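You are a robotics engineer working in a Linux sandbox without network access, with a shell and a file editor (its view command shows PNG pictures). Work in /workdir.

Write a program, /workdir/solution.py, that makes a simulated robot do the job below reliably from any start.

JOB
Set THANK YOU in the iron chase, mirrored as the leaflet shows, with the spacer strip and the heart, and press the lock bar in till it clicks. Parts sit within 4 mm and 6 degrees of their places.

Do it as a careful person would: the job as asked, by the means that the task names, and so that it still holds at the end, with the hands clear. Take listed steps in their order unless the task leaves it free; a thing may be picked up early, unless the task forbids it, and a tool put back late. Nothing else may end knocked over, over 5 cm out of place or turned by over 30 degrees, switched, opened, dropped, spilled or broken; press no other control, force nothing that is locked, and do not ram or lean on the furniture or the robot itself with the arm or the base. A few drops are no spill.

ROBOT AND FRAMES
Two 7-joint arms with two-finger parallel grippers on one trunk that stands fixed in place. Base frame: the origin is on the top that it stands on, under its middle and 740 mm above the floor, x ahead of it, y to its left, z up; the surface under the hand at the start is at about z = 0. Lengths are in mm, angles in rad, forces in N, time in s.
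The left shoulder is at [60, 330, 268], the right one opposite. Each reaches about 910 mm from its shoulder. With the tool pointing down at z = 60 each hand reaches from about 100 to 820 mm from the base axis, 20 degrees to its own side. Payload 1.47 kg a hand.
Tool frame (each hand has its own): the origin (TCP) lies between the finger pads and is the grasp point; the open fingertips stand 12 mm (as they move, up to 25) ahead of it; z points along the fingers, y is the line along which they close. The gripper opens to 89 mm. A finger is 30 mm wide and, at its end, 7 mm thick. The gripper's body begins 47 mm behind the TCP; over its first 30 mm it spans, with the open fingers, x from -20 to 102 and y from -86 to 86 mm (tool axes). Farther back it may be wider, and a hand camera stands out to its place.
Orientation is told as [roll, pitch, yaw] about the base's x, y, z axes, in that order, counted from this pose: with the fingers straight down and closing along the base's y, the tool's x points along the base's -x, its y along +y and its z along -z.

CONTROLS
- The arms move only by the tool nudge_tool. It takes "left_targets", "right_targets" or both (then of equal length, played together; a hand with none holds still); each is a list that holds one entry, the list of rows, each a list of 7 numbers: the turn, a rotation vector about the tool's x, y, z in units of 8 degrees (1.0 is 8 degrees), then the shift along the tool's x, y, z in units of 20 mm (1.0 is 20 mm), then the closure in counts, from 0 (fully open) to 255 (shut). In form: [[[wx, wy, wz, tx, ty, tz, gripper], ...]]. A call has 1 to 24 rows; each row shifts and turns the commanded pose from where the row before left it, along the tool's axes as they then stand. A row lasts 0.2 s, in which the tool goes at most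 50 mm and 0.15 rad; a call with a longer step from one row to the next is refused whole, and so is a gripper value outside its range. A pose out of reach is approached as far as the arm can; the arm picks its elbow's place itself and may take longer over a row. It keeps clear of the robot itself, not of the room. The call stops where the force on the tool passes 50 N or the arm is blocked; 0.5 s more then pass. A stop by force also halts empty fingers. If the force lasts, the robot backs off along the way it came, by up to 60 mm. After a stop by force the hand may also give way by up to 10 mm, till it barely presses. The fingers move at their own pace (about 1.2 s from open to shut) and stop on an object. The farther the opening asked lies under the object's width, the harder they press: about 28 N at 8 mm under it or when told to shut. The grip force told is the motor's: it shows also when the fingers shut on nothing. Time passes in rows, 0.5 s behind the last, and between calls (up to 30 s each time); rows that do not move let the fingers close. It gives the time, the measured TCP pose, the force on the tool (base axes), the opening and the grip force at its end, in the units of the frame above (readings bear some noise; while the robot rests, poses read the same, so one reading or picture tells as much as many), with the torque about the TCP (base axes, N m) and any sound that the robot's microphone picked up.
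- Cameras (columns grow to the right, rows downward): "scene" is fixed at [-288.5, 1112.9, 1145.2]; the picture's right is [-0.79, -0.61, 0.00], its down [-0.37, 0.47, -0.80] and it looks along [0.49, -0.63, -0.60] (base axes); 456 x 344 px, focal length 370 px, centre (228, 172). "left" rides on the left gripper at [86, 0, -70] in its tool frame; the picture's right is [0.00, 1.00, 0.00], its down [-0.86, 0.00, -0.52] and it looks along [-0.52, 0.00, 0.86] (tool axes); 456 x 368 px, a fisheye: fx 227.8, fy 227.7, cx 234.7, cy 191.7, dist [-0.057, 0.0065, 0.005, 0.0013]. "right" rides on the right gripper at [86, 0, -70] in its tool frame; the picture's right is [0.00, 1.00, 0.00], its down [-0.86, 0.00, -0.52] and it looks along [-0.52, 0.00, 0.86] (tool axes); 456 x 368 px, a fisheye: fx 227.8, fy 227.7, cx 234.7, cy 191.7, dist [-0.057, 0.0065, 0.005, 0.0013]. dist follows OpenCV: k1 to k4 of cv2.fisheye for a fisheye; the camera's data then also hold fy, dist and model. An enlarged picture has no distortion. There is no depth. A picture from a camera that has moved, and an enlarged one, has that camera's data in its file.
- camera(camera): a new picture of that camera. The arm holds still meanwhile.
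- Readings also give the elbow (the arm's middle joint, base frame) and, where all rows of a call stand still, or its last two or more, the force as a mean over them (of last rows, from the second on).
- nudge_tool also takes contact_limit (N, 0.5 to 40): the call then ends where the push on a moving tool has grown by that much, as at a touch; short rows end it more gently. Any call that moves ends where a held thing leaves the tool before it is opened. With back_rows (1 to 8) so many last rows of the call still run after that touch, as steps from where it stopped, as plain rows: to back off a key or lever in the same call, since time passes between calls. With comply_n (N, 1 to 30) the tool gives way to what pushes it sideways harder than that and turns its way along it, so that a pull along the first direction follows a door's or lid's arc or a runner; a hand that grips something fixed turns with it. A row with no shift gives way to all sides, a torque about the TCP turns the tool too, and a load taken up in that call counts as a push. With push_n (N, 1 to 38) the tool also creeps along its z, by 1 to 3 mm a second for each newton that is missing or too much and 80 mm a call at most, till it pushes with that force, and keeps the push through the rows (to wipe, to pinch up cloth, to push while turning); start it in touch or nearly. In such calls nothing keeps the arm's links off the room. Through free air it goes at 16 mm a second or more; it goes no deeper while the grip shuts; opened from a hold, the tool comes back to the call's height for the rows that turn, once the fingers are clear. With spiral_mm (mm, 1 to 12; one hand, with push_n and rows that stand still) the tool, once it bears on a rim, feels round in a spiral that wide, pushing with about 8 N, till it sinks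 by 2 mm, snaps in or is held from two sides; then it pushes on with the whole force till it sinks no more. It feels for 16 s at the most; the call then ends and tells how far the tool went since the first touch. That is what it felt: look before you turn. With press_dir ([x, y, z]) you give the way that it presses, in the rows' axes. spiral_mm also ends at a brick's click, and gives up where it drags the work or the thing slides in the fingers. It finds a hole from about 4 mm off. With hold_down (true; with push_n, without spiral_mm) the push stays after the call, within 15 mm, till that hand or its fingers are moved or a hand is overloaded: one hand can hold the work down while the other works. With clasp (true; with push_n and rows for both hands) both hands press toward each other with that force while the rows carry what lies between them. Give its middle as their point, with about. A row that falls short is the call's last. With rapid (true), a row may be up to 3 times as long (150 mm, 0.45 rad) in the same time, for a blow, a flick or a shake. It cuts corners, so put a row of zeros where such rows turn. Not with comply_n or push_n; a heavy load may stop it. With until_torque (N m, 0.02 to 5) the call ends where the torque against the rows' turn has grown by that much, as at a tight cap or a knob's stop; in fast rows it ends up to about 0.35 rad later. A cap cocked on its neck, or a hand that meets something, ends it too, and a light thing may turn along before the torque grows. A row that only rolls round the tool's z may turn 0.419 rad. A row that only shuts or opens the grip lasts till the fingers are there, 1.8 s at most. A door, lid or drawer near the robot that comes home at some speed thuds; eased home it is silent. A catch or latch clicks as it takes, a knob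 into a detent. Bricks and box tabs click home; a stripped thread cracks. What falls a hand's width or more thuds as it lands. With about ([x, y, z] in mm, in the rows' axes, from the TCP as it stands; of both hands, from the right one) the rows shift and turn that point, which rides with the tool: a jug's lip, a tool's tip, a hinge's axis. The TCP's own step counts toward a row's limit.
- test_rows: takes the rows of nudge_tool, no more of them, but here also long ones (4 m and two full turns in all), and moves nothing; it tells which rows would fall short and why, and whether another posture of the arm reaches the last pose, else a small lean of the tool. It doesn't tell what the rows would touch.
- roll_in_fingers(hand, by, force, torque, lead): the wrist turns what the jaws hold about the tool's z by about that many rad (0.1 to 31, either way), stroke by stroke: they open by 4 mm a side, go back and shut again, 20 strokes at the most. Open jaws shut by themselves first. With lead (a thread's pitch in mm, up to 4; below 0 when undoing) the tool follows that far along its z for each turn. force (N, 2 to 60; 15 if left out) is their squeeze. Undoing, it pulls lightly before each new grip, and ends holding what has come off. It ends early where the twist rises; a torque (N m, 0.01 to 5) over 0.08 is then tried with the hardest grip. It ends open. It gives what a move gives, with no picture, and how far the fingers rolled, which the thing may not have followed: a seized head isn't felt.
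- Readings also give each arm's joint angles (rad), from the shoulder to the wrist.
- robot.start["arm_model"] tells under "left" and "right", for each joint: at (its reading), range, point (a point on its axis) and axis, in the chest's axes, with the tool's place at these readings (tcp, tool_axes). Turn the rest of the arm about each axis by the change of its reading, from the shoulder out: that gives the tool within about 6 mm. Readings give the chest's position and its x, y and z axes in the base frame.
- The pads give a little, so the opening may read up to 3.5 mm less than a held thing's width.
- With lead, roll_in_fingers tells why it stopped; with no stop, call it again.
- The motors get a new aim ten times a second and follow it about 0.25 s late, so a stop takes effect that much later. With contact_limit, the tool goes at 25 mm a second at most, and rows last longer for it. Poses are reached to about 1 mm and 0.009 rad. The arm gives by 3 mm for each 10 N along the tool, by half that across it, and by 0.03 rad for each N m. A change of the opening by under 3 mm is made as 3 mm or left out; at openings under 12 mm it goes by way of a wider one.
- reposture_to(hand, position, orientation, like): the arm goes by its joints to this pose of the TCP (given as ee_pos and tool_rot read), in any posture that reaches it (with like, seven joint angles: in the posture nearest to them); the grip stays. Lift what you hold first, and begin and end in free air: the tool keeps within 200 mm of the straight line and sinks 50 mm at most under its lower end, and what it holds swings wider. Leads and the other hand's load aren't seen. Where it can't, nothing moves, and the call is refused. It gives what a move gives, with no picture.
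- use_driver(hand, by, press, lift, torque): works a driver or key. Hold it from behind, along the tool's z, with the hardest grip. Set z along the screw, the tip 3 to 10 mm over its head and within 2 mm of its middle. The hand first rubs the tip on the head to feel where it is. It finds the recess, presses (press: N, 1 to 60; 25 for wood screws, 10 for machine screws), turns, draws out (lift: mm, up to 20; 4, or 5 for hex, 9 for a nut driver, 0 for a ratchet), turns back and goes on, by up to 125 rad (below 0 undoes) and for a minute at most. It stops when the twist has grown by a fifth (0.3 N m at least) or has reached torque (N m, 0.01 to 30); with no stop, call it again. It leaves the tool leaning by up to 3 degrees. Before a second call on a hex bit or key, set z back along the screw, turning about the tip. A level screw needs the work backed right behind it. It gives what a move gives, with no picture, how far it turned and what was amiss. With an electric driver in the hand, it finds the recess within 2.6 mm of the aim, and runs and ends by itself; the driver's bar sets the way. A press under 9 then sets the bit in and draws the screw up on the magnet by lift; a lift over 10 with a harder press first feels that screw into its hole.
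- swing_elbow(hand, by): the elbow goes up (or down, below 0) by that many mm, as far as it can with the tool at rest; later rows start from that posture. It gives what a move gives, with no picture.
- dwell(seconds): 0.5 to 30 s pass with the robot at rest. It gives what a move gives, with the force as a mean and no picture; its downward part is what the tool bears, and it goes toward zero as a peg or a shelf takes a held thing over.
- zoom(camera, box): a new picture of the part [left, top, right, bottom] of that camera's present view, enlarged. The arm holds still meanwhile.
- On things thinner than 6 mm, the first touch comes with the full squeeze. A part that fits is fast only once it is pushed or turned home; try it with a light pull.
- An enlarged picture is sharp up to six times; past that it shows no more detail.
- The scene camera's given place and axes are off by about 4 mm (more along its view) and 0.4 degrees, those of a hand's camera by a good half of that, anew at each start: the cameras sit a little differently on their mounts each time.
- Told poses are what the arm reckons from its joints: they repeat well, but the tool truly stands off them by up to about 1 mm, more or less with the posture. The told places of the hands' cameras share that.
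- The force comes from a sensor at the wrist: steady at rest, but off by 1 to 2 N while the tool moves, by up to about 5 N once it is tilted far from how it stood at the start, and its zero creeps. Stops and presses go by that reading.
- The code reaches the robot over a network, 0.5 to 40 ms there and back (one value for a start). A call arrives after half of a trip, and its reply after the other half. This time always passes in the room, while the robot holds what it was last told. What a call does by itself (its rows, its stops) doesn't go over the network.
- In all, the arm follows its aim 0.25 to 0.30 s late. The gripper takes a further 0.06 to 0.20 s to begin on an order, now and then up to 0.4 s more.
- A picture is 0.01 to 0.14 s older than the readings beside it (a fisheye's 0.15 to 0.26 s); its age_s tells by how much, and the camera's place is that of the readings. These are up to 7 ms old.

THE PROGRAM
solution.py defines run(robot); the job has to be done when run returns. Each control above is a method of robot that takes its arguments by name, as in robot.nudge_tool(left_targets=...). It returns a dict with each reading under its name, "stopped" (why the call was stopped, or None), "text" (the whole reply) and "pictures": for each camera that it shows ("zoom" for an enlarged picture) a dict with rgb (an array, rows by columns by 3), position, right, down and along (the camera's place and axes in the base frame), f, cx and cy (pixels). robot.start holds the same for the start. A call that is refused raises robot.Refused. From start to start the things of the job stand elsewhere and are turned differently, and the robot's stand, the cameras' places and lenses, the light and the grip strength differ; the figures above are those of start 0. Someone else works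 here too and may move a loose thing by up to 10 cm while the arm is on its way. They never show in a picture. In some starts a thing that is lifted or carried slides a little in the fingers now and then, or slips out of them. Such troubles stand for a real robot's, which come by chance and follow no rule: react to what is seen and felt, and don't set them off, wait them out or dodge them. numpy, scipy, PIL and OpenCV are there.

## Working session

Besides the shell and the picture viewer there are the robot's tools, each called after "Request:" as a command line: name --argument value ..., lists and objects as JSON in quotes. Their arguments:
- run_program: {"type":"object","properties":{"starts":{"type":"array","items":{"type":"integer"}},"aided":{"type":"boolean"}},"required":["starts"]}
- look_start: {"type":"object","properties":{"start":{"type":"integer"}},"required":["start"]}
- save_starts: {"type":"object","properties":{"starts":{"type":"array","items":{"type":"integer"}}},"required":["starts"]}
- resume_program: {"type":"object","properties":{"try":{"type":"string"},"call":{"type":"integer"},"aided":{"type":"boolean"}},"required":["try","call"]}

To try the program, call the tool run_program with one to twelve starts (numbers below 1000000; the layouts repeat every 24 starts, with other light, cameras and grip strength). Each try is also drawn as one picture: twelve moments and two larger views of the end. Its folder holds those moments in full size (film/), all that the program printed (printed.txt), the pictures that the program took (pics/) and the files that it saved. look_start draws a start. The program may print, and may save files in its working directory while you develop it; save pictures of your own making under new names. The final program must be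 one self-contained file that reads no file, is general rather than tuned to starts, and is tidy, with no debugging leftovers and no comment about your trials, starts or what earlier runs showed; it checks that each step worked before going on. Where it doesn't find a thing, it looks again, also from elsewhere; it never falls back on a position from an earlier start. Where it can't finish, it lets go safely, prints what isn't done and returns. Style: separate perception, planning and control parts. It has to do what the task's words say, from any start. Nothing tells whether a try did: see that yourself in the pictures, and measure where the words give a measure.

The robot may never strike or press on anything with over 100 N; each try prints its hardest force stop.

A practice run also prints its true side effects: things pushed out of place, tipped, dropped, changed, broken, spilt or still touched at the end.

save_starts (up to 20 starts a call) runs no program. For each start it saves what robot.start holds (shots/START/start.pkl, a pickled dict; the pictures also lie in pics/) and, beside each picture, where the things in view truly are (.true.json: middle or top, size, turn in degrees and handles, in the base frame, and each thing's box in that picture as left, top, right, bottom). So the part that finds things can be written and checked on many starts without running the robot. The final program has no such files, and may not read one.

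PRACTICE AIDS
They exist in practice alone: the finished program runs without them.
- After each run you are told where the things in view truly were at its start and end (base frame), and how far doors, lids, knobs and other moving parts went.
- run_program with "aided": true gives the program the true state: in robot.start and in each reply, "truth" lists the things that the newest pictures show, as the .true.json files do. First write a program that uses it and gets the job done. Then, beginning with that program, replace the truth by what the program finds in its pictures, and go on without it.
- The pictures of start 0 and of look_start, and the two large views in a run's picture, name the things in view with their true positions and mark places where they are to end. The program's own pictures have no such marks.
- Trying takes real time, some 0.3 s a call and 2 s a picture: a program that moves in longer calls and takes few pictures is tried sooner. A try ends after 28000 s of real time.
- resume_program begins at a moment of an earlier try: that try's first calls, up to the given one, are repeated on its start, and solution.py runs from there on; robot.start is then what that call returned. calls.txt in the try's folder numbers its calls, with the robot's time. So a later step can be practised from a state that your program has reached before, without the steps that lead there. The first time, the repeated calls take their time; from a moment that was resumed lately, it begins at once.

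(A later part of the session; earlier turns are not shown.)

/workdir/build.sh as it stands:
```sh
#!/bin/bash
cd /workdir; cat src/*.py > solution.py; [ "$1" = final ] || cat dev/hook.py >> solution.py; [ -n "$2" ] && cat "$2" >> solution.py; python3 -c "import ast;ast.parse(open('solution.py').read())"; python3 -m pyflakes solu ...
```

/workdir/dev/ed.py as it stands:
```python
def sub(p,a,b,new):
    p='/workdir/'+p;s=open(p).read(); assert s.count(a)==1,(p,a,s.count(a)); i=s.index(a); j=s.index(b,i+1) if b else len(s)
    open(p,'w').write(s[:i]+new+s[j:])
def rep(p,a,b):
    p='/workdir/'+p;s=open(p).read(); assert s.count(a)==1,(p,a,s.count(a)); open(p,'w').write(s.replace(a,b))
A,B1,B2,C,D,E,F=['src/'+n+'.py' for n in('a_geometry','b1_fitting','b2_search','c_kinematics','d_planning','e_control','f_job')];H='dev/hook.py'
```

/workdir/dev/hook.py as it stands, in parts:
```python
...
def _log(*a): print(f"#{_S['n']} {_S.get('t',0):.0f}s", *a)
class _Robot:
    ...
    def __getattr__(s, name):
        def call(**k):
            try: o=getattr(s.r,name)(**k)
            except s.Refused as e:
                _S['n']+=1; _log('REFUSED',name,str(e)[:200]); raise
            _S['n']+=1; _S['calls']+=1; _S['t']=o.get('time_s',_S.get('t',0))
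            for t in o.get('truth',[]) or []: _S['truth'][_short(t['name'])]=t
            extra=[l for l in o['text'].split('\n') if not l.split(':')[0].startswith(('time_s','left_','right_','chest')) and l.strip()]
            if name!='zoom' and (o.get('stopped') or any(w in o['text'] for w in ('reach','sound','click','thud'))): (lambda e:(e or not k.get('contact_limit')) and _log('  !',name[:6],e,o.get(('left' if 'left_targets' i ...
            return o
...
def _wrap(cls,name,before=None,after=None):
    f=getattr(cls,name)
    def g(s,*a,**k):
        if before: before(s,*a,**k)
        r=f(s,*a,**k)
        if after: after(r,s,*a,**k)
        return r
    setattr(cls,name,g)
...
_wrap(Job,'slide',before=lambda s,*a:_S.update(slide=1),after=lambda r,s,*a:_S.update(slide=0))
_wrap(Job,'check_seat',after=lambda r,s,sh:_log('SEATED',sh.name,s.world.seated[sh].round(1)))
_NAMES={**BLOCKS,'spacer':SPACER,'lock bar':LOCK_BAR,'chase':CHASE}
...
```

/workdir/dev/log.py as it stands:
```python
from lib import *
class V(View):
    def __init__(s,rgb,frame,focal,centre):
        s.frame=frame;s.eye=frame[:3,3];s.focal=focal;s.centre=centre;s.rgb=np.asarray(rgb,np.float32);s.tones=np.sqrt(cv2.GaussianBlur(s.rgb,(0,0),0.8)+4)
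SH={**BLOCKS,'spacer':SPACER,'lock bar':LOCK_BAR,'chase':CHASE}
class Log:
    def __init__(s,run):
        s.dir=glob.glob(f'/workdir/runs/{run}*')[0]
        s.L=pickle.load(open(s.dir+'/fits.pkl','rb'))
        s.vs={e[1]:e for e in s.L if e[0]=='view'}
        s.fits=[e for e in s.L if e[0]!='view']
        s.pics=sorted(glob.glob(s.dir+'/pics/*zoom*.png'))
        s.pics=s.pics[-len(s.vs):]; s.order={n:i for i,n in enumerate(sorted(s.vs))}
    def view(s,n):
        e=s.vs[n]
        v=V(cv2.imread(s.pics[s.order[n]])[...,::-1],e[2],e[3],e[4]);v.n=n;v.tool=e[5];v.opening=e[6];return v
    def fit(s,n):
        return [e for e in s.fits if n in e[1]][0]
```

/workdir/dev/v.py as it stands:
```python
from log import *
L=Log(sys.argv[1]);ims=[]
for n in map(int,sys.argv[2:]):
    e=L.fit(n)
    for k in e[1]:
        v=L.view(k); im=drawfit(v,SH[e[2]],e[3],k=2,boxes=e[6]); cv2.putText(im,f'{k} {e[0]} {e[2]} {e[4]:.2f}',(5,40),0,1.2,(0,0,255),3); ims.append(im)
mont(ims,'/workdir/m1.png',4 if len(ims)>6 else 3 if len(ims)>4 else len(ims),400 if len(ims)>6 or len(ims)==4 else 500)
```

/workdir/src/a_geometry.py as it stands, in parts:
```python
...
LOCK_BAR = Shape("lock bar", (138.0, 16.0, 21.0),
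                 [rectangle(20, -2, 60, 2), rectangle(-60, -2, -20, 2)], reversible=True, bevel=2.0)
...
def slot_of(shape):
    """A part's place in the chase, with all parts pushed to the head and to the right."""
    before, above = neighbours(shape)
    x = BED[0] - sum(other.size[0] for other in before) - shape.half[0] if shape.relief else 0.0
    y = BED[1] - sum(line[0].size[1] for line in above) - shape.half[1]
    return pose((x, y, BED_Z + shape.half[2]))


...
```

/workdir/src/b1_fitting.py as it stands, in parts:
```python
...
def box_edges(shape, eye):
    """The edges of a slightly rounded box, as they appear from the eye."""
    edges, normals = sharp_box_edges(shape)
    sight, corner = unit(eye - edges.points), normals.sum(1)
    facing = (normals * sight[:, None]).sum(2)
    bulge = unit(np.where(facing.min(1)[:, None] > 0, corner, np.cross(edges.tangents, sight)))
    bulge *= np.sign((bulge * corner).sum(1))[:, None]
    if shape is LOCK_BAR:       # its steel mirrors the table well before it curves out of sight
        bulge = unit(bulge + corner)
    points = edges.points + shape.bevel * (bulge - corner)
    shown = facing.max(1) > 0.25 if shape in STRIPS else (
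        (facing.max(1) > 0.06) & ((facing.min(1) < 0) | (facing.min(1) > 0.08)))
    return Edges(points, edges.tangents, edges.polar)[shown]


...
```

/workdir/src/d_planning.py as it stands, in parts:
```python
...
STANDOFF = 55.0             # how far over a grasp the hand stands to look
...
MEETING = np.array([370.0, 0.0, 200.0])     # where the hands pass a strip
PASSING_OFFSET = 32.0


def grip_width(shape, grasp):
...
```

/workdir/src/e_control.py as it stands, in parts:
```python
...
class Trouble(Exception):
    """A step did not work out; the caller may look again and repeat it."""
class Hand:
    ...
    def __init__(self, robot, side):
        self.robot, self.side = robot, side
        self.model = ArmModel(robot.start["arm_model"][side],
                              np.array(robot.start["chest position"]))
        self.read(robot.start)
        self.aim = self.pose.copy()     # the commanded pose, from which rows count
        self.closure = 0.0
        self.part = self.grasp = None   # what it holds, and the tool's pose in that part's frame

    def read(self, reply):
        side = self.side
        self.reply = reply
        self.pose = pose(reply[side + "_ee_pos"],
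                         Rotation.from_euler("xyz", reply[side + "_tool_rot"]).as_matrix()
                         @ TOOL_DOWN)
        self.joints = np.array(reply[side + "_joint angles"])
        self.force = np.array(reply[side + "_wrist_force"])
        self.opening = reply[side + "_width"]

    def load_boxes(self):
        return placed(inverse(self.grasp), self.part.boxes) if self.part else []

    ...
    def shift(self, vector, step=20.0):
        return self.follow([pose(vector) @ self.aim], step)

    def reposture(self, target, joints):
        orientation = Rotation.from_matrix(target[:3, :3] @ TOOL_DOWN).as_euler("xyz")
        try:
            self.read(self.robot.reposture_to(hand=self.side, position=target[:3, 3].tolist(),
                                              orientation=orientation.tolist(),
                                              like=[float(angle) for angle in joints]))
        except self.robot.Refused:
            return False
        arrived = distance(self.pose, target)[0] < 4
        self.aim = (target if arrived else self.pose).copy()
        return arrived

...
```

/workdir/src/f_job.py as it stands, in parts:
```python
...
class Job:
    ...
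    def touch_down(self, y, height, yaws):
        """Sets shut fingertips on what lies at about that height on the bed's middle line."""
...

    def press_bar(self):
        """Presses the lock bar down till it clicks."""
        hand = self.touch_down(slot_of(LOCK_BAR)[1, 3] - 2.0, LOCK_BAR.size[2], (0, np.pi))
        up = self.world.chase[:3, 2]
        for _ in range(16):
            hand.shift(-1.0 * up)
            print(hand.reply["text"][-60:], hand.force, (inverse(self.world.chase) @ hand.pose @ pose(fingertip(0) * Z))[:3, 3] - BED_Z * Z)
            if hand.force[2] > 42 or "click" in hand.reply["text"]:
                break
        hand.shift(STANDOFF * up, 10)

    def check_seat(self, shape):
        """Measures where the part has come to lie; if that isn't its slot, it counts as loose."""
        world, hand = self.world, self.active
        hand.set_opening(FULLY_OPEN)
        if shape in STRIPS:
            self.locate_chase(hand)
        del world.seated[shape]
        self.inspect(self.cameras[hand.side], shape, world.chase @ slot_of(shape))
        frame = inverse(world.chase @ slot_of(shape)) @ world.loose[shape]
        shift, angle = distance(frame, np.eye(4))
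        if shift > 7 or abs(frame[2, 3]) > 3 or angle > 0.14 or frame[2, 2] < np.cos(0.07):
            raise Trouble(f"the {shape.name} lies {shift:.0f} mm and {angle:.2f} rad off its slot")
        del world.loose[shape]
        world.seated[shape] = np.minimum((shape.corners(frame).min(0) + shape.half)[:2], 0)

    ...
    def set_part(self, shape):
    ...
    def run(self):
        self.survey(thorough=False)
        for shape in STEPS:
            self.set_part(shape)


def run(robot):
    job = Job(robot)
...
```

```bash
cd /workdir/dev && python3 - <<'E'
from ed import *
rep(E,'''        self.read(robot.start)
''','''        self.clicks = 0
        self.read(robot.start)
''')
rep(E,'''        self.opening = reply[side + "_width"]
''','''        self.opening = reply[side + "_width"]
        sounds = reply["text"].partition("heard:")[2]
        self.clicks += "snap" in sounds or "click" in sounds
''')
rep(E,'''    def reposture(self''','''    def press(self, direction, limit):
        """Presses harder and harder, up to the limit; tells whether something clicked."""
        clicks, zero = self.clicks, self.force
        for _ in range(24):
            self.shift(1.5 * direction)
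            if self.clicks > clicks or self.reply["stopped"] or (zero - self.force) @ direction > limit:
                break
        return self.clicks > clicks

    def reposture(self''')
sub(F,'    def press_bar(self):','    def check_seat','''    def press_bar(self):
        """Presses the lock bar down till it clicks."""
        world = self.world
        y = slot_of(LOCK_BAR)[1, 3] + world.seated[LOCK_BAR][1]
        for _ in range(3):
            clicks = sum(hand.clicks for hand in self.hands.values())
            hand = self.touch_down(y, LOCK_BAR.size[2], (0, np.pi))
            up = world.chase[:3, 2]
            clicked = (sum(hand.clicks for hand in self.hands.values()) > clicks
                       or hand.press(-up, PRESS_LIMIT))
            hand.shift(STANDOFF * up, 10)
            self.check_seat(LOCK_BAR)
            if clicked:
                return
        raise Trouble("the lock bar does not click")

''')
rep(F,'''            if shape is LOCK_BAR:
                self.press_bar()
''','')
rep(F,'''            self.set_part(shape)

''','''            self.set_part(shape)
        self.press_bar()

''')
rep(D,'PASSING_OFFSET = 32.0\n','PASSING_OFFSET = 32.0\nPRESS_LIMIT = 45.0          # N\n')
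rep(H,"_wrap(Job,'check_seat'","_wrap(Hand,'press',after=lambda r,s,*a:_log('press',r,s.force))\n_wrap(Job,'check_seat'")
rep(H,"for w in ('reach','sound','click','thud')","for w in ('reach','heard')")
E
cd .. && ./build.sh dev
```

```text
2127 solution.py
```

Request:
run_program --starts '[1,2,3,6]' --aided true

```text
start 1: the program ran to its end; ended at 668 s after 734 calls; force stops 0; side effects: lp u is still touched; picture: runs/017_start1/film.png
truly, at the start (base frame, mm): iron chase middle [190.0, 101.0, 18.0], turned -7.0 degrees; letter t block middle [152.0, 613.0, 18.0], turned -155.0 degrees; letter h block middle [375.0, 117.0, 20.0], turned 157.0 degrees; letter a block middle [447.0, 300.0, 20.0], turned -145.0 degrees; letter n block middle [89.0, 226.0, 12.0], turned -163.0 degrees; letter k block middle [314.0, 624.0, 20.0], turned -139.0 degrees; letter y block middle [226.0, 585.0, 20.0], turned 157.0 degrees; letter o block middle [447.0, 566.0, 20.0], turned -71.0 degrees; letter u block middle [147.0, -174.0, 17.0], turned 138.0 degrees; heart block middle [312.0, -87.0, 20.0], turned -62.0 degrees; spacer strip middle [381.0, 225.0, 17.0], turned 104.0 degrees; lock bar middle [447.0, 456.0, 16.0], turned 100.0 degrees; letter l block middle [310.0, 560.0, 20.0], turned -100.0 degrees; wood type leaflet middle [584.0, 390.0, 133.0], turned -90.0 degrees; letter e block middle [225.0, 420.0, 20.0], turned -86.0 degrees; green work mat middle [310.0, 200.0, 4.0], turned -90.0 degrees
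truly, at the end (base frame, mm): iron chase middle [190.0, 101.0, 18.0], turned -7.0 degrees; letter t block middle [251.0, 128.0, 24.0], turned -7.0 degrees; letter h block middle [224.0, 131.0, 24.0], turned 173.0 degrees; letter a block middle [195.0, 135.0, 24.0], turned -7.0 degrees; letter n block middle [166.0, 139.0, 24.0], turned 173.0 degrees; letter k block middle [139.0, 142.0, 24.0], turned -7.0 degrees; letter y block middle [244.0, 77.0, 24.0], turned -7.0 degrees; letter o block middle [215.0, 81.0, 24.0], turned 173.0 degrees; letter u block middle [144.0, -173.0, 274.0], turned 139.0 degrees; heart block middle [312.0, -87.0, 20.0], turned -62.0 degrees; spacer strip middle [192.0, 110.0, 21.0], turned -7.0 degrees; lock bar middle [447.0, 456.0, 16.0], turned 100.0 degrees; letter l block middle [310.0, 560.0, 20.0], turned -100.0 degrees; letter e block middle [225.0, 420.0, 20.0], turned -86.0 degrees
 moved
#713 666s reposture right False 0 [219. -14. 380.]
#714 666s REFUSED reposture_to it found no way there; nothing moved
#714 666s reposture right False 0 [219. -14. 380.]
#715 666s REFUSED reposture_to it found no way there; nothing moved
#715 666s reposture right False 0 [219. -14. 380.]
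#717 667s REFUSED reposture_to it found no way there; nothing moved
#717 667s reposture right False 0 [ 150. -620.  380.]
#718 667s REFUSED reposture_to it found no way there; nothing moved
#718 667s reposture right False 0 [ 150. -620.  380.]
#719 667s REFUSED reposture_to it found no way there; nothing moved
#719 667s reposture right False 0 [ 150. -620.  380.]
#720 667s REFUSED reposture_to it found no way there; nothing moved
#720 667s reposture right False 0 [ 165. -668.  380.]
#721 667s REFUSED reposture_to it found no way there; nothing moved
#721 667s reposture right False 0 [ 165. -668.  380.]
#722 667s REFUSED reposture_to it found no way there; nothing moved
#722 667s reposture right False 0 [ 165. -668.  380.]
#723 667s REFUSED reposture_to it found no way there; nothing moved
#723 667s reposture right False 0 [ 363. -355.  380.]
#724 667s REFUSED reposture_to it found no way there; nothing moved
#724 667s reposture right False 0 [ 363. -355.  380.]
#725 667s REFUSED reposture_to it found no way there; nothing moved
#725 667s reposture right False 0 [ 363. -355.  380.]
#726 667s REFUSED reposture_to it found no way there; nothing moved
#726 667s reposture right False 0 [ 413. -359.  380.]
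#727 667s REFUSED reposture_to it found no way there; nothing moved
#727 667s reposture right False 0 [ 413. -359.  380.]
#728 667s REFUSED reposture_to it found no way there; nothing moved
#728 667s reposture right False 0 [ 413. -359.  380.]
#729 667s REFUSED reposture_to it found no way there; nothing moved
#729 667s reposture right False 0 [196. -59. 380.]
#730 667s REFUSED reposture_to it found no way there; nothing moved
#730 667s reposture right False 0 [196. -59. 380.]
#731 667s REFUSED reposture_to it found no way there; nothing moved
#731 667s reposture right False 0 [196. -59. 380.]
#732 667s REFUSED reposture_to it found no way there; nothing moved
#732 667s reposture right False 0 [219. -14. 380.]
#733 667s REFUSED reposture_to it found no way there; nothing moved
#733 667s reposture right False 0 [219. -14. 380.]
#734 667s REFUSED reposture_to it found no way there; nothing moved
#734 667s reposture right False 0 [219. -14. 380.]
#734 667s real 731 cpu 82

start 2: the program ran to its end; ended at 756 s after 731 calls; force stops 0; side effects: none; picture: runs/017_start2/film.png
truly, at the start (base frame, mm): iron chase middle [207.0, 140.0, 17.0], turned -95.0 degrees; letter t block middle [226.0, 587.0, 20.0], turned -41.0 degrees; letter h block middle [359.0, -22.0, 20.0], turned 124.0 degrees; letter a block middle [200.0, 338.0, 17.0], turned -43.0 degrees; letter n block middle [275.0, 300.0, 20.0], turned -94.0 degrees; letter k block middle [335.0, 421.0, 20.0], turned 163.0 degrees; letter y block middle [401.0, 195.0, 20.0], turned 163.0 degrees; letter o block middle [492.0, 379.0, 20.0], turned -125.0 degrees; heart block middle [486.0, 19.0, 20.0], turned -134.0 degrees; spacer strip middle [191.0, 474.0, 5.0], turned 93.0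 degrees; lock bar middle [469.0, 524.0, 16.0], turned -137.0 degrees; letter l block middle [360.0, 510.0, 20.0], turned -100.0 degrees; green work mat middle [360.0, 150.0, 4.0], turned -90.0 degrees; receipt printer plug middle [820.0, -20.0, 186.0], turned 90.0 degrees; letter e block middle [275.0, 370.0, 20.0], turned -86.0 degrees; outlet box middle [820.0, -20.0, 172.0], turned 90.0 degrees
truly, at the end (base frame, mm): iron chase middle [206.0, 140.0, 17.0], turned -95.0 degrees; letter t block middle [233.0, 80.0, 26.0], turned -95.0 degrees; letter h block middle [235.0, 107.0, 26.0], turned -95.0 degrees; letter a block middle [238.0, 136.0, 27.0], turned -95.0 degrees; letter n block middle [241.0, 165.0, 27.0], turned -95.0 degrees; letter k block middle [244.0, 193.0, 27.0], turned -95.0 degrees; letter y block middle [401.0, 195.0, 20.0], turned 163.0 degrees; letter o block middle [491.0, 379.0, 20.0], turned -125.0 degrees; heart block middle [485.0, 19.0, 20.0], turned -134.0 degrees; spacer strip middle [191.0, 474.0, 5.0], turned 93.0 degrees; lock bar middle [468.0, 524.0, 16.0], turned -137.0 degrees; letter l block middle [360.0, 510.0, 20.0], turned -100.0 degrees
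off []
#651 668s measure K True 0.97 (383.0,286.0,17.9 y-127.5 T0.4) true(382,286,18.4 y-127 T0) vs guess [-3.45 1.21 -0.72 r[-0.3  0.2 -0.3]]
#651 668s PICK K right cost 0.0 open 56.0 tuck 0 grasp [-5.   0.  25.2] [-1.  0.  0.] goal False
#657 677s held K 0.89 [-0.13 -0.74 -0.23 r[ 0.2 -0.7 -0.2]] w42.0
#659 677s chase 0.83 334 (205.6,140.7,16.6 y-94.9 T6.0) true(206,140,17.0 y-95 T6) [-0.43 -0.47 0.10 r[-0.  -0.1  0. ]]
#661 680s  sink True to 17.0 False (array([-5.7, -3. , 16.6]), array([ 0., -0., -1.]))
#662 683s  slide touch True (array([ 0.2, -2.3, 17.4]), array([ 0.,  1., -1.]))
#664 686s  sink True to 4.3 False (array([-1. , -2.7,  4.3]), array([ 0., -0., -0.]))
#665 688s  slide touch True (array([-0.5, -0.1,  4. ]), array([-1., -0., -1.]))
#667 690s  slide touch True (array([-0.1, -0.1,  4.6]), array([ 0.,  1., -1.]))
#668 691s release K [0.02 -0.14 4.49 r[-0.   0.3 -0. ]] F [ 0.2  1.4 -1.1]
#672 695s measure K True 0.95 (243.9,193.4,25.4 y-95.2 T5.9) true(244,193,25.4 y-95 T6) vs guess [-0.06 0.20 0.14 r[-0.1 -0.4 -0.3]]
#672 695s SEATED K [-0.2  0. ]
#672 695s STATE spacer
Again: no way to take the spacer.
#672 695s STATE spacer
#681 708s world [510. 148. 362.] chase (205.6,140.7,16.6 y-94.9 T6.0) missing [] off []
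Again: no way to take the spacer.
#681 708s STATE spacer
#687 712s world [510. 148. 362.] chase (205.6,140.7,16.6 y-94.9 T6.0) missing [] off []
Again: no way to take the spacer.
#687 712s STATE spacer
#693 716s world [510. 148. 362.] chase (205.6,140.7,16.6 y-94.9 T6.0) missing [] off []
Again: no way to take the spacer.
#693 716s STATE spacer
#699 719s world [510. 148. 362.] chase (205.6,140.7,16.6 y-94.9 T6.0) missing [] off []
Again: no way to take the spacer.
#699 719s STATE spacer
#705 729s world [510. 148. 362.] chase (205.6,140.7,16.6 y-94.9 T6.0) missing [] off []
Again: no way to take the spacer.
#705 729s STATE spacer
#711 738s world [510. 148. 362.] chase (205.6,140.7,16.6 y-94.9 T6.0) missing [] off []
Again: no way to take the spacer.
#711 738s STATE spacer
#717 742s world [510. 148. 362.] chase (205.6,140.7,16.6 y-94.9 T6.0) missing [] off []
Again: no way to take the spacer.
#717 742s STATE spacer
#723 745s world [510. 148. 362.] chase (205.6,140.7,16.6 y-94.9 T6.0) missing [] off []
Again: no way to take the spacer.
#723 745s STATE spacer
#729 749s world [510. 148. 362.] chase (205.6,140.7,16.6 y-94.9 T6.0) missing [] off []
Again: no way to take the spacer.
Not done: the spacer is not set.
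#731 756s real 915 cpu 178

start 3: the program ran to its end; ended at 462 s after 312 calls; force stops 0; side effects: none; picture: runs/017_start3/film.png
truly, at the start (base frame, mm): iron chase middle [261.0, -18.0, 18.0], turned -22.0 degrees; letter t block middle [336.0, 206.0, 20.0], turned -98.0 degrees; letter h block middle [405.0, -335.0, 20.0], turned 143.0 degrees; letter a block middle [380.0, 480.0, 20.0], turned 9.0 degrees; letter n block middle [196.0, 124.0, 17.0], turned 140.0 degrees; letter k block middle [442.0, 218.0, 20.0], turned 102.0 degrees; letter y block middle [491.0, 93.0, 20.0], turned 89.0 degrees; letter o block middle [209.0, 367.0, 20.0], turned -178.0 degrees; letter u block middle [294.0, -408.0, 20.0], turned 149.0 degrees; heart block middle [501.0, -39.0, 20.0], turned 51.0 degrees; spacer strip middle [415.0, 98.0, 17.0], turned -116.0 degrees; lock bar middle [462.0, 461.0, 16.0], turned 93.0 degrees; receipt printer plug middle [820.0, -120.0, 186.0], turned 90.0 degrees; wood type leaflet middle [644.0, 272.0, 133.0], turned -90.0 degrees; outlet box middle [820.0, -120.0, 172.0], turned 90.0 degrees; green work mat middle [361.0, 49.0, 4.0], turned -89.0 degrees
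truly, at the end (base frame, mm): iron chase middle [262.0, -17.0, 18.0], turned -22.0 degrees; letter t block middle [328.0, -7.0, 24.0], turned -22.0 degrees; letter h block middle [302.0, 3.0, 24.0], turned -22.0 degrees; letter a block middle [275.0, 14.0, 24.0], turned -22.0 degrees; letter n block middle [248.0, 25.0, 24.0], turned -22.0 degrees; letter k block middle [222.0, 35.0, 24.0], turned -22.0 degrees; letter y block middle [491.0, 93.0, 20.0], turned 89.0 degrees; letter o block middle [209.0, 367.0, 20.0], turned -178.0 degrees; letter u block middle [294.0, -408.0, 20.0], turned 149.0 degrees; heart block middle [501.0, -39.0, 20.0], turned 51.0 degrees; spacer strip middle [266.0, -10.0, 21.0], turned 158.0 degrees; lock bar middle [462.0, 461.0, 16.0], turned 93.0 degrees
 r[ 0.3 -0.3 -0.1]]
#229 341s SEATED K [-0.9 -3. ]
#229 341s STATE spacer
#233 346s measure spacer True 0.99 (414.7,98.7,17.1 y64.2 T0.3) true(415,98,17.0 y-116 T0) vs guess [1.36 -0.90 0.04 r[ 0.  -0.3 -0.1]]
#233 346s PICK spacer left cost 0.0 open 23.0 tuck 0 grasp [-0.   0.  22.5] [-1.  0.  0.] goal False
#241 358s held spacer 0.89 [-0.21 0.10 -0.59 r[-0.  -0.1 -0.1]] w8.8
#243 358s chase 0.95 337 (262.6,-17.5,17.4 y-21.9 T0.2) true(262,-17,18.0 y-22 T0) [0.99 0.93 0.37 r[ 0.1 -0.   0.6]]
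#245 362s  sink True to 15.0 False (array([ -3.7, -19. ,  15.3]), array([ 0., -0.,  0.]))
#246 365s  slide touch True (array([  0.9, -18.8,  14.7]), array([-0., -0., -0.]))
#248 368s  sink True to 0.3 False (array([ -0.2, -18. ,   0.5]), array([ 0., -0.,  0.]))
#248 368s release spacer [-0.16 -18.01 0.45 r[-0.4 -0.   0.1]] F [ 0.3 -0.3  0.4]
#262 391s chase 0.66 399 (261.9,-16.4,16.6 y-22.2 T0.2) true(262,-17,18.0 y-22 T0) [-1.03 0.68 -0.77 r[ 0.1 -0.  -0.3]]
#264 391s measure spacer False 0.82 (265.8,-9.0,20.6 y-22.0 T0.2) true(266,-10,21.0 y158 T0) vs guess [0.80 -0.27 0.39 r[0.  0.1 0.2]]
Again: the spacer is not where it was.
#264 391s STATE spacer
#269 397s world [548.  59. 480.] chase (261.9,-16.4,16.6 y-22.2 T0.2) missing [] off []
Again: no way to take the spacer.
#269 397s STATE spacer
#274 406s world [548.  59. 480.] chase (261.9,-16.4,16.6 y-22.2 T0.2) missing [] off []
Again: no way to take the spacer.
#274 406s STATE spacer
#279 410s world [548.  59. 480.] chase (261.9,-16.4,16.6 y-22.2 T0.2) missing [] off []
Again: no way to take the spacer.
#279 410s STATE spacer
#284 419s world [548.  59. 480.] chase (261.9,-16.4,16.6 y-22.2 T0.2) missing [] off []
Again: no way to take the spacer.
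#284 419s STATE spacer
#289 428s world [548.  59. 480.] chase (261.9,-16.4,16.6 y-22.2 T0.2) missing [] off []
Again: no way to take the spacer.
#289 428s STATE spacer
#294 433s world [548.  59. 480.] chase (261.9,-16.4,16.6 y-22.2 T0.2) missing [] off []
Again: no way to take the spacer.
#294 433s STATE spacer
#300 443s world [548.  59. 480.] chase (261.9,-16.4,16.6 y-22.2 T0.2) missing [] off []
Again: no way to take the spacer.
#300 443s STATE spacer
#305 448s world [548.  59. 480.] chase (261.9,-16.4,16.6 y-22.2 T0.2) missing [] off []
Again: no way to take the spacer.
#305 448s STATE spacer
#310 453s world [548.  59. 480.] chase (261.9,-16.4,16.6 y-22.2 T0.2) missing [] off []
Again: no way to take the spacer.
Not done: the spacer is not set.
#312 462s real 458 cpu 74

start 6: the program ran to its end; ended at 656 s after 660 calls; force stops 0; side effects: none; picture: runs/017_start6/film.png
truly, at the start (base frame, mm): iron chase middle [151.0, -498.0, 17.0], turned 167.0 degrees; letter t block middle [153.0, 127.0, 20.0], turned -139.0 degrees; letter h block middle [448.0, -343.0, 20.0], turned 91.0 degrees; letter a block middle [167.0, 184.0, 20.0], turned 121.0 degrees; letter n block middle [154.0, -73.0, 20.0], turned 16.0 degrees; letter k block middle [226.0, 217.0, 20.0], turned -2.0 degrees; letter y block middle [148.0, 61.0, 20.0], turned -136.0 degrees; letter o block middle [276.0, 23.0, 20.0], turned 99.0 degrees; letter u block middle [240.0, -644.0, 20.0], turned 24.0 degrees; heart block middle [346.0, -358.0, 20.0], turned -63.0 degrees; spacer strip middle [408.0, -132.0, 17.0], turned -128.0 degrees; lock bar middle [382.0, 150.0, 16.0], turned -121.0 degrees; wood type leaflet middle [588.0, -22.0, 133.0], turned -91.0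 degrees; green work mat middle [303.0, -220.0, 4.0], turned -89.0 degrees; letter e block middle [213.0, -2.0, 20.0], turned -85.0 degrees; letter l block middle [295.0, 140.0, 20.0], turned -99.0 degrees
truly, at the end (base frame, mm): iron chase middle [150.0, -499.0, 17.0], turned 167.0 degrees; letter t block middle [86.0, -519.0, 18.0], turned 167.0 degrees; letter h block middle [113.0, -525.0, 20.0], turned -13.0 degrees; letter a block middle [141.0, -532.0, 22.0], turned 167.0 degrees; letter n block middle [170.0, -538.0, 24.0], turned -13.0 degrees; letter k block middle [196.0, -544.0, 26.0], turned 167.0 degrees; letter y block middle [390.0, -40.0, 22.0], turned -168.0 degrees; letter o block middle [276.0, 23.0, 20.0], turned 99.0 degrees; letter u block middle [240.0, -644.0, 20.0], turned 24.0 degrees; heart block middle [346.0, -358.0, 20.0], turned -63.0 degrees; spacer strip middle [147.0, -507.0, 20.0], turned 167.0 degrees; lock bar middle [381.0, 150.0, 16.0], turned -121.0 degrees
REFUSED reposture_to it found no way there; nothing moved
#629 626s reposture right False -1 [ 120. -518.  200.]
#630 626s REFUSED reposture_to it found no way there; nothing moved
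#630 626s reposture right False -1 [ 120. -518.  200.]
#631 626s REFUSED reposture_to it found no way there; nothing moved
#631 626s reposture right False -1 [ 120. -518.  200.]
#633 628s REFUSED reposture_to it found no way there; nothing moved
#633 628s reposture right False -1 [ 105. -470.  280.]
#634 628s REFUSED reposture_to it found no way there; nothing moved
#634 628s reposture right False -1 [ 120. -518.  280.]
#635 628s REFUSED reposture_to it found no way there; nothing moved
#635 628s reposture right False -1 [ 120. -518.  280.]
#636 628s REFUSED reposture_to it found no way there; nothing moved
#636 628s reposture right False -1 [ 120. -518.  280.]
#637 628s REFUSED reposture_to it found no way there; nothing moved
#637 628s reposture right False -1 [ 105. -470.  280.]
#638 628s REFUSED reposture_to it found no way there; nothing moved
#638 628s reposture right False -1 [ 120. -518.  280.]
#639 628s REFUSED reposture_to it found no way there; nothing moved
#639 628s reposture right False -1 [ 120. -518.  280.]
#640 628s REFUSED reposture_to it found no way there; nothing moved
#640 628s reposture right False -1 [ 120. -518.  280.]
#641 628s REFUSED reposture_to it found no way there; nothing moved
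#641 628s reposture right False -1 [ 105. -470.  280.]
#642 628s REFUSED reposture_to it found no way there; nothing moved
#642 628s reposture right False -1 [ 120. -518.  280.]
#643 628s REFUSED reposture_to it found no way there; nothing moved
#643 628s reposture right False -1 [ 120. -518.  280.]
#644 628s REFUSED reposture_to it found no way there; nothing moved
#644 628s reposture right False -1 [ 120. -518.  280.]
Again: the arm found no way.
#646 631s held Y 0.87 [0.27 0.79 -0.53 r[-0.1  0.7  0. ]] w42.0
#648 636s release Y [-168.78 -520.13 -18.39 r[  3.6  -3.1 -77.3]] F [-0.2 -0.7  0.4]
#650 638s STATE Y
#653 641s measure Y True 0.98 (376.3,-0.5,18.9 y89.8 T0.9) true(376,-1,18.4 y90 T0) vs guess [-0.38 -0.58 0.60 r[-0.4 -0.9 -0.3]]
#653 641s PICK Y right cost 0.0 open 56.0 tuck 0 grasp [-7.1  0.  24.9] [-0.85  0.   -0.52] goal False
#658 649s   ! nudge_ heard: thud stopped in row 3 (right hand): the held thing left the tool; the commanded pose is now the measured one [-0.2, -0.4, -0.1]
Again: the Y slipped out.
Not done: the Y is not set.
#660 656s real 755 cpu 86
```

```bash
cd /workdir && cat > dev/lg.sh <<'E'
#!/bin/bash
# lg.sh RUN [regex] : compact log
f=$(ls -d /workdir/runs/$1*|head -1); f=$( [ -f $f/log.txt ] && echo $f/log.txt || echo $f/printed.txt )
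grep -v "REFUSED repost" $f | grep -E "${2:-.}" | sed -E 's/array\(//g; s/ +/ /g; s/\)\)/)/g' | awk '{k=$3 $4 $5; if(k==p && $3=="reposture"){n++; next} if(n) print "   (+" n " more)"; n=0; p=k; print}' | cut -c1-${3:-170}
E
chmod +x dev/lg.sh; dev/lg.sh 017_start1 "Again|PICK|reposture|!|SEATED|world|mount" | head -70
```

```text
#6 17s mount left [2.29 -0.60 2.05 r[-0.1 0. 0. ]]
#11 23s mount left [2.29 -0.60 2.05 r[-0.1 0. 0. ]]
#19 36s mount right [0.18 1.88 3.50 r[-0. -0.1 0. ]]
#23 36s world [487. 182. 605.] chase (188.9,101.9,16.5 y-7.0 T0.8) missing [] off []
#32 59s PICK T left cost 0.0 open 56.0 tuck 0 grasp [ 2. 0. 25.2] [-1. 0. 0.] goal False
#44 80s ! nudge_ head pan, tilt: [0.408, 1.107] [-0.2, -0.7, -0.2]
#46 82s ! nudge_ head pan, tilt: [0.408, 1.107] [-0.2, -0.1, -0.1]
#51 87s SEATED T [-0.5 -0.7]
#58 107s PICK H right cost 0.0 open 56.0 tuck 0 grasp [-5. 0. 25.2] [-1. 0. 0.] goal False
#63 116s ! nudge_ head pan, tilt: [0.408, 1.107] stopped in row 7 (right hand): the held thing left the tool; the commanded pose is now the measured one [-0.1, 0.0, -0.1]
Again: the H slipped out.
#69 120s world [487. 182. 605.] chase (190.7,100.2,16.8 y-7.1 T0.4) missing ['H'] off []
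#73 134s mount left [2.29 -0.60 2.05 r[-0.1 0. 0. ]]
#85 141s mount left [2.29 -0.60 2.05 r[-0.1 0. 0. ]]
#97 155s mount right [0.18 1.88 3.50 r[-0. -0.1 0. ]]
#111 162s mount right [0.18 1.88 3.50 r[-0. -0.1 0. ]]
#117 162s world [487. 182. 605.] chase (190.7,100.2,16.8 y-7.1 T0.4) missing [] off []
#121 173s PICK H right cost 0.0 open 56.0 tuck 0 grasp [-5. 0. 25.2] [-1. 0. 0.] goal False
#132 188s ! nudge_ head pan, tilt: [0.408, 1.107] [0.0, -0.7, -0.1]
#134 191s ! nudge_ head pan, tilt: [0.408, 1.107] [-1.2, 0.1, 0.2]
#139 196s SEATED H [-0.8 -0.5]
#146 218s PICK A left cost 0.0 open 56.0 tuck 0 grasp [ 1.8 0. 25.9] [ 0.96 0. -0.3 ] goal False
#157 235s ! nudge_ head pan, tilt: [0.408, 1.107] [-0.4, -1.1, 0.1]
#159 239s ! nudge_ head pan, tilt: [0.408, 1.107] [-1.3, -0.1, 0.3]
#164 244s SEATED A [-0.7 0. ]
#169 262s ! nudge_ right hand out of reach, approached as far as the arm can: row 14 (row 14: the arm would meet the other arm; short by 25.0 mm and 0.0 rad) head pan, ti
#170 263s ! nudge_ right hand out of reach, approached as far as the arm can: row 1 (row 1: the arm would meet the other arm; short by 28.0 mm and 0.0 rad) head pan, tilt
#171 263s ! nudge_ right hand out of reach, approached as far as the arm can: row 1 (row 1: the arm would meet the other arm; short by 44.0 mm and 0.0 rad) head pan, tilt
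Again: the arm found no way.
#172 266s ! nudge_ right hand out of reach, approached as far as the arm can: row 2 (row 2: the arm would meet the other arm; short by 24.0 mm and 0.0 rad) head pan, tilt
#173 267s ! nudge_ right hand out of reach, approached as far as the arm can: row 1 (row 1: the arm would meet the other arm; short by 32.0 mm and 0.0 rad) head pan, tilt
#174 268s ! nudge_ right hand out of reach, approached as far as the arm can: row 1 (row 1: the arm would meet the other arm; short by 44.0 mm and 0.0 rad) head pan, tilt
Again: the arm found no way.
#175 271s ! nudge_ right hand out of reach, approached as far as the arm can: row 2 (row 2: the arm would meet the other arm; short by 29.0 mm and 0.0 rad) head pan, tilt
#176 271s ! nudge_ right hand out of reach, approached as far as the arm can: row 1 (row 1: the arm would meet the other arm; short by 32.0 mm and 0.0 rad) head pan, tilt
#177 272s ! nudge_ right hand out of reach, approached as far as the arm can: row 1 (row 1: the arm would meet the other arm; short by 44.0 mm and 0.0 rad) head pan, tilt
Again: the arm found no way.
#178 275s ! nudge_ right hand out of reach, approached as far as the arm can: row 2 (row 2: the arm would meet the other arm; short by 24.0 mm and 0.0 rad) head pan, tilt
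#179 276s ! nudge_ right hand out of reach, approached as far as the arm can: row 1 (row 1: the arm would meet the other arm; short by 32.0 mm and 0.0 rad) head pan, tilt
#180 276s ! nudge_ right hand out of reach, approached as far as the arm can: row 1 (row 1: the arm would meet the other arm; short by 44.0 mm and 0.0 rad) head pan, tilt
#181 276s reposture right False 0 [ 92. 212. 280.]
#182 278s reposture right True 0 [112. 210. 280.]
#183 279s ! nudge_ right hand out of reach, approached as far as the arm can: row 2 (row 2: the arm would meet the other arm; short by 12.0 mm and 0.0 rad) head pan, tilt
Again: the arm did not get there.
#184 282s ! nudge_ right hand out of reach, approached as far as the arm can: row 2 (row 2: the arm would meet the other arm; short by 28.0 mm and 0.0 rad) head pan, tilt
Again: the arm found no way.
#187 287s ! nudge_ right hand out of reach, approached as far as the arm can: row 2 (row 2: the arm would meet the other arm; short by 17.0 mm and 0.0 rad) head pan, tilt
#190 288s reposture right False 0 [ 92. 211. 280.]
   (+1 more)
#192 289s reposture right True 0 [110. 210. 280.]
#193 290s ! nudge_ right hand out of reach, approached as far as the arm can: row 2 (row 2: the arm would meet the other arm; short by 22.0 mm and 0.0 rad) head pan, tilt
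Again: the arm did not get there.
#194 293s ! nudge_ right hand out of reach, approached as far as the arm can: row 2 (row 2: the arm would meet the other arm; short by 26.0 mm and 0.052 rad) head pan, ti
#196 295s reposture right True 0 [ 93. 204. 200.]
#197 296s ! nudge_ right hand out of reach, approached as far as the arm can: row 2 (row 2: the arm would meet the other arm; short by 10.0 mm and 0.0 rad) head pan, tilt
Again: the arm did not get there.
#198 299s ! nudge_ right hand out of reach, approached as far as the arm can: row 2 (row 2: the arm would meet the other arm; short by 28.0 mm and 0.0 rad) head pan, tilt
#204 316s PICK N left cost 7.0 open 43.0 tuck 0 grasp [ 0. -22.3 22.9] [ 0. -0.94 -0.34] goal (375.0,0.0,18.0 y0.0 T0.0)
#222 352s PICK N right cost 0.0 open 56.0 tuck 0 grasp [-5. 0. 25.2] [-1. 0. 0.] goal False
#227 360s ! nudge_ right hand out of reach, approached as far as the arm can: row 8 (row 8: joint 1 at its end (1 is at the shoulder); short by 20.0 mm and 0.0 rad) head 
#229 364s reposture right True 0 [154. 137. 200.]
#236 373s ! nudge_ head pan, tilt: [0.408, 1.107] [0.0, -0.6, 0.0]
#238 377s ! nudge_ head pan, tilt: [0.408, 1.107] [-1.3, 0.2, 0.1]
#243 382s SEATED N [ 0. -0.3]
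#249 398s PICK K left cost 0.0 open 56.0 tuck 0 grasp [-1.2 0. 25.9] [-0.96 0. 0.3 ] goal False
#261 418s ! nudge_ head pan, tilt: [0.408, 1.107] [-1.7, -0.2, 0.1]
#264 423s ! nudge_ head pan, tilt: [0.408, 1.107] [-0.6, -0.3, 0.3]
#266 425s ! nudge_ head pan, tilt: [0.408, 1.107] [-1.6, -0.6, 0.4]
#271 430s SEATED K [-1.6 -0.2]
#279 452s PICK spacer right cost 0.0 open 23.0 tuck 0 grasp [-0. 0. 22.5] [-1. 0. 0.] goal False
```

```bash
cd /workdir && dev/lg.sh 017_start6 "Again|PICK|reposture|!|SEATED|world|mount" | head -90
```

```text
#5 12s mount left [-1.36 -0.86 2.07 r[-0.1 0. 0.1]]
#13 26s mount right [-1.53 -2.23 -1.30 r[-0.1 0. 0.1]]
#18 33s mount right [-1.53 -2.23 -1.30 r[-0.1 0. 0.1]]
#22 33s world [ 491. -233. 188.] chase (149.8,-500.2,18.3 y167.4 T4.8) missing [] off [('L', '(437.6,-369.0,23.2 y-96.2 T23.2)', 'true(295,140,18.4 y-99 T0)')]
#28 49s ! nudge_ right hand out of reach, approached as far as the arm can: row 5 (row 5: joint 1 at its end (1 is at the shoulder); short by 24.0 mm and 0.052 rad) [0.1,
#30 53s reposture right True 0 [154. 131. 200.]
#32 55s PICK T right cost 0.5 open 56.0 tuck 0 grasp [-4.1 0. 24.9] [0.85 0. 0.52] goal False
#52 91s SEATED T [-0.1 0. ]
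#57 101s PICK H right cost 0.0 open 56.0 tuck 0 grasp [-14.8 0. 25.9] [0.96 0. 0.3 ] goal False
#75 126s SEATED H [-0.1 -0.6]
#79 139s PICK A right cost 0.0 open 56.0 tuck 0 grasp [-4.8 0. 25.9] [0.96 0. 0.3 ] goal False
#98 171s SEATED A [ 0. -0.6]
#102 181s PICK N right cost 0.0 open 56.0 tuck 0 grasp [-1.8 0. 25.9] [-0.96 0. -0.3 ] goal False
#120 206s SEATED N [-0. -0.]
#123 216s ! nudge_ right hand out of reach, approached as far as the arm can: row 3 (row 3: joint 1 at its end (1 is at the shoulder); short by 11.0 mm and 0.035 rad) [0.
#125 218s reposture right False 0 [220. 218. 200.]
#126 221s reposture right True 0 [220. 218. 200.]
#127 222s ! nudge_ right hand out of reach, approached as far as the arm can: row 2 (row 2: the arm would meet the other arm; short by 4.0 mm and 0.035 rad) [0.1, 0.1, 0.
Again: the arm did not get there.
#128 223s ! nudge_ right hand out of reach, approached as far as the arm can: row 2 (row 2: the arm would meet the other arm; short by 13.0 mm and 0.122 rad) [0.1, -0.1, 
#130 224s reposture right False 0 [217. 218. 200.]
#131 227s reposture right True 0 [217. 218. 200.]
#133 230s PICK K right cost 0.0 open 56.0 tuck 0 grasp [-8. 0. 25.2] [-1. 0. 0.] goal False
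#155 262s SEATED K [-0.1 -0.2]
#159 269s PICK spacer right cost 0.0 open 23.0 tuck 0 grasp [-7.2 0. 23.1] [-0.96 0. -0.3 ] goal False
#165 278s ! nudge_ stopped in row 8 (right hand): the held thing left the tool; the commanded pose is now the measured one [0.0, -0.5, 0.0]
Again: the spacer slipped out.
#171 284s world [ 491. -233. 188.] chase (149.3,-499.6,17.0 y167.5 T4.4) missing ['spacer'] off [('L', '(437.6,-369.0,23.2 y-96.2 T23.2)', 'true(295,140,18.4 y-99 T0)')]
#174 294s mount left [-1.36 -0.86 2.07 r[-0.1 0. 0.1]]
#191 303s mount left [-1.36 -0.86 2.07 r[-0.1 0. 0.1]]
#207 315s mount right [-1.53 -2.23 -1.30 r[-0.1 0. 0.1]]
#215 321s mount right [-1.53 -2.23 -1.30 r[-0.1 0. 0.1]]
#225 321s world [ 491. -233. 188.] chase (149.3,-499.6,17.0 y167.5 T4.4) missing [] off []
#229 330s PICK spacer right cost 0.0 open 23.0 tuck 0 grasp [-0.8 0. 22. ] [-0.85 0. -0.52] goal False
#272 386s SEATED spacer [ 0. -0.4]
#276 396s PICK Y right cost 0.0 open 56.0 tuck 0 grasp [-7.1 0. 24.9] [-0.85 0. -0.52] goal False
#282 404s reposture right False -1 [ 105. -470. 200.]
   (+23 more)
Again: the arm found no way.
#315 420s PICK Y right cost 0.0 open 56.0 tuck 0 grasp [-7.1 0. 24.9] [-0.85 0. -0.52] goal False
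#321 428s reposture right False -1 [ 105. -470. 200.]
   (+23 more)
Again: the arm found no way.
#354 443s PICK Y right cost 0.0 open 56.0 tuck 0 grasp [-7.1 0. 24.9] [-0.85 0. -0.52] goal False
#359 450s ! nudge_ stopped in row 1 (right hand): the held thing left the tool; the commanded pose is now the measured one [-0.1, -0.4, 0.0]
Again: the Y slipped out.
#365 457s world [ 491. -233. 188.] chase (149.7,-500.1,16.5 y167.5 T4.3) missing ['Y'] off []
#368 469s mount left [-1.36 -0.86 2.07 r[-0.1 0. 0.1]]
#383 478s mount left [-1.36 -0.86 2.07 r[-0.1 0. 0.1]]
#400 489s mount right [-1.53 -2.23 -1.30 r[-0.1 0. 0.1]]
#408 496s mount right [-1.53 -2.23 -1.30 r[-0.1 0. 0.1]]
#416 496s world [ 491. -233. 188.] chase (149.7,-500.1,16.5 y167.5 T4.3) missing [] off []
#419 508s PICK Y right cost 0.0 open 56.0 tuck 0 grasp [-7.1 0. 24.9] [-0.85 0. -0.52] goal False
#425 516s reposture right False -1 [ 105. -470. 200.]
   (+23 more)
Again: the arm found no way.
#458 530s PICK Y right cost 0.0 open 56.0 tuck 0 grasp [-7.1 0. 24.9] [-0.85 0. -0.52] goal False
#464 538s reposture right False -1 [ 105. -470. 200.]
   (+23 more)
Again: the arm found no way.
#497 552s PICK Y right cost 0.0 open 56.0 tuck 0 grasp [-7.1 0. 24.9] [-0.85 0. -0.52] goal False
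#503 560s reposture right False -1 [ 105. -470. 200.]
   (+23 more)
Again: the arm found no way.
#536 575s PICK Y right cost 0.0 open 56.0 tuck 0 grasp [-7.1 0. 24.9] [-0.85 0. -0.52] goal False
#542 582s reposture right False -1 [ 105. -470. 200.]
   (+23 more)
Again: the arm found no way.
#575 596s PICK Y right cost 0.0 open 56.0 tuck 0 grasp [-7.1 0. 24.9] [-0.85 0. -0.52] goal False
#581 604s reposture right False -1 [ 105. -470. 200.]
   (+23 more)
Again: the arm found no way.
#614 619s PICK Y right cost 0.0 open 56.0 tuck 0 grasp [-7.1 0. 24.9] [-0.85 0. -0.52] goal False
#620 626s reposture right False -1 [ 105. -470. 200.]
   (+23 more)
Again: the arm found no way.
#653 641s PICK Y right cost 0.0 open 56.0 tuck 0 grasp [-7.1 0. 24.9] [-0.85 0. -0.52] goal False
#658 649s ! nudge_ heard: thud stopped in row 3 (right hand): the held thing left the tool; the commanded pose is now the measured one [-0.2, -0.4, -0.1]
Again: the Y slipped out.
```

```bash
cd /workdir && dev/lg.sh 017_start1 "Again|PICK|reposture|!|SEATED|world" | grep -v "nudge_ head pan, tilt: \[0.408, 1.107\] \[" | awk 'f||/PICK spacer/{f=1;print}' | head -24; dev/lg.sh 017_start2 "Again|reposture|!|world" | head -24; cd dev; python3 v.py 017_start3 262 264
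```

```text
#279 452s PICK spacer right cost 0.0 open 23.0 tuck 0 grasp [-0. 0. 22.5] [-1. 0. 0.] goal False
#311 500s SEATED spacer [ 0. -0.3]
#317 516s PICK Y left cost 0.0 open 56.0 tuck 0 grasp [ 0. 0. 25.2] [-1. 0. 0.] goal False
#336 545s SEATED Y [-0.7 -0.5]
#339 552s PICK O left cost 0.0 open 56.0 tuck 0 grasp [ 5. 0. 25.2] [-1. 0. 0.] goal False
#357 577s SEATED O [-1.5 -0.5]
#359 586s ! nudge_ left hand out of reach, approached as far as the arm can: row 22 (row 22: the arm would meet the other arm; short by 14.0 mm and 0.122 rad) head pan, t
#360 588s ! nudge_ left hand out of reach, approached as far as the arm can: row 3 (row 3: the arm would meet the other arm; short by 36.0 mm and 0.0 rad) head pan, tilt:
#361 588s reposture left False 0 [ 149. -172. 200.]
#362 588s ! nudge_ left hand out of reach, approached as far as the arm can: row 1 (row 1: the arm would meet the other arm; short by 36.0 mm and 0.0 rad) head pan, tilt:
#363 588s reposture left False 0 [ 138. -174. 280.]
   (+2 more)
Again: the arm found no way.
#366 591s ! nudge_ left hand out of reach, approached as far as the arm can: row 2 (row 2: the arm would meet the other arm; short by 26.0 mm and 0.087 rad) head pan, til
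#367 591s ! nudge_ left hand out of reach, approached as far as the arm can: row 1 (row 1: the arm would meet the other arm; short by 33.0 mm and 0.0 rad) head pan, tilt:
#368 591s reposture left False 0 [ 136. -170. 200.]
   (+2 more)
#371 592s ! nudge_ left hand out of reach, approached as far as the arm can: row 1 (row 1: the arm would meet the other arm; short by 38.0 mm and 0.0 rad) head pan, tilt:
#372 592s reposture left False 0 [ 136. -170. 280.]
   (+2 more)
Again: the arm found no way.
#375 594s ! nudge_ left hand out of reach, approached as far as the arm can: row 2 (row 2: the arm would meet the other arm; short by 26.0 mm and 0.087 rad) head pan, til
#376 595s ! nudge_ left hand out of reach, approached as far as the arm can: row 1 (row 1: the arm would meet the other arm; short by 33.0 mm and 0.0 rad) head pan, tilt:
#377 595s reposture left False 0 [ 150. -176. 200.]
#23 37s world [510. 148. 362.] chase (205.1,138.6,16.7 y-94.8 T6.2) missing ['L'] off []
Again: the A is not where it was.
#102 167s world [510. 148. 362.] chase (205.5,141.0,16.1 y-95.0 T6.0) missing ['A', 'L'] off []
#161 208s world [510. 148. 362.] chase (205.5,141.0,16.1 y-95.0 T6.0) missing ['L'] off [('A', '(225.3,133.9,13.7 y-96.5 T24.6)', 'true(238,136,25.4 y-95 T6)')]
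Again: no way to take the A.
#167 218s world [510. 148. 362.] chase (205.5,141.0,16.1 y-95.0 T6.0) missing ['A', 'L'] off []
#226 261s world [510. 148. 362.] chase (205.5,141.0,16.1 y-95.0 T6.0) missing [] off [('A', '(225.0,134.0,12.5 y-96.7 T24.8)', 'true(238,136,25.4 y-95 T6)')]
Again: no way to take the A.
#232 272s world [510. 148. 362.] chase (205.5,141.0,16.1 y-95.0 T6.0) missing ['A'] off []
#296 317s world [510. 148. 362.] chase (325.1,-392.2,12.1 y-91.7 T11.3) missing [] off []
Again: the chase is not where it was.
#321 363s world [510. 148. 362.] chase (325.1,-392.2,12.1 y-91.7 T11.3) missing [] off []
#380 401s world [510. 148. 362.] chase (204.2,138.0,16.4 y-94.9 T6.1) missing [] off []
Again: the K is not where it was.
#439 493s world [510. 148. 362.] chase (206.0,140.2,16.5 y-94.9 T6.1) missing ['K'] off []
#496 528s world [510. 148. 362.] chase (206.0,140.2,16.5 y-94.9 T6.1) missing [] off []
#506 548s ! nudge_ stopped in row 5 (left hand): the held thing left the tool; the commanded pose is now the measured one [0.1, -0.6, -0.1]
Again: the K slipped out.
#513 559s world [510. 148. 362.] chase (206.0,140.2,16.5 y-94.9 T6.1) missing ['K'] off []
#572 592s world [510. 148. 362.] chase (206.0,140.2,16.5 y-94.9 T6.1) missing [] off []
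#584 619s ! nudge_ stopped in row 15 (left hand): the held thing left the tool; the commanded pose is now the measured one [0.0, -0.6, 0.1]
Again: the K slipped out.
#590 624s world [510. 148. 362.] chase (206.0,140.2,16.5 y-94.9 T6.1) missing ['K'] off []
#647 657s world [510. 148. 362.] chase (206.0,140.2,16.5 y-94.9 T6.1) missing [] off []
```

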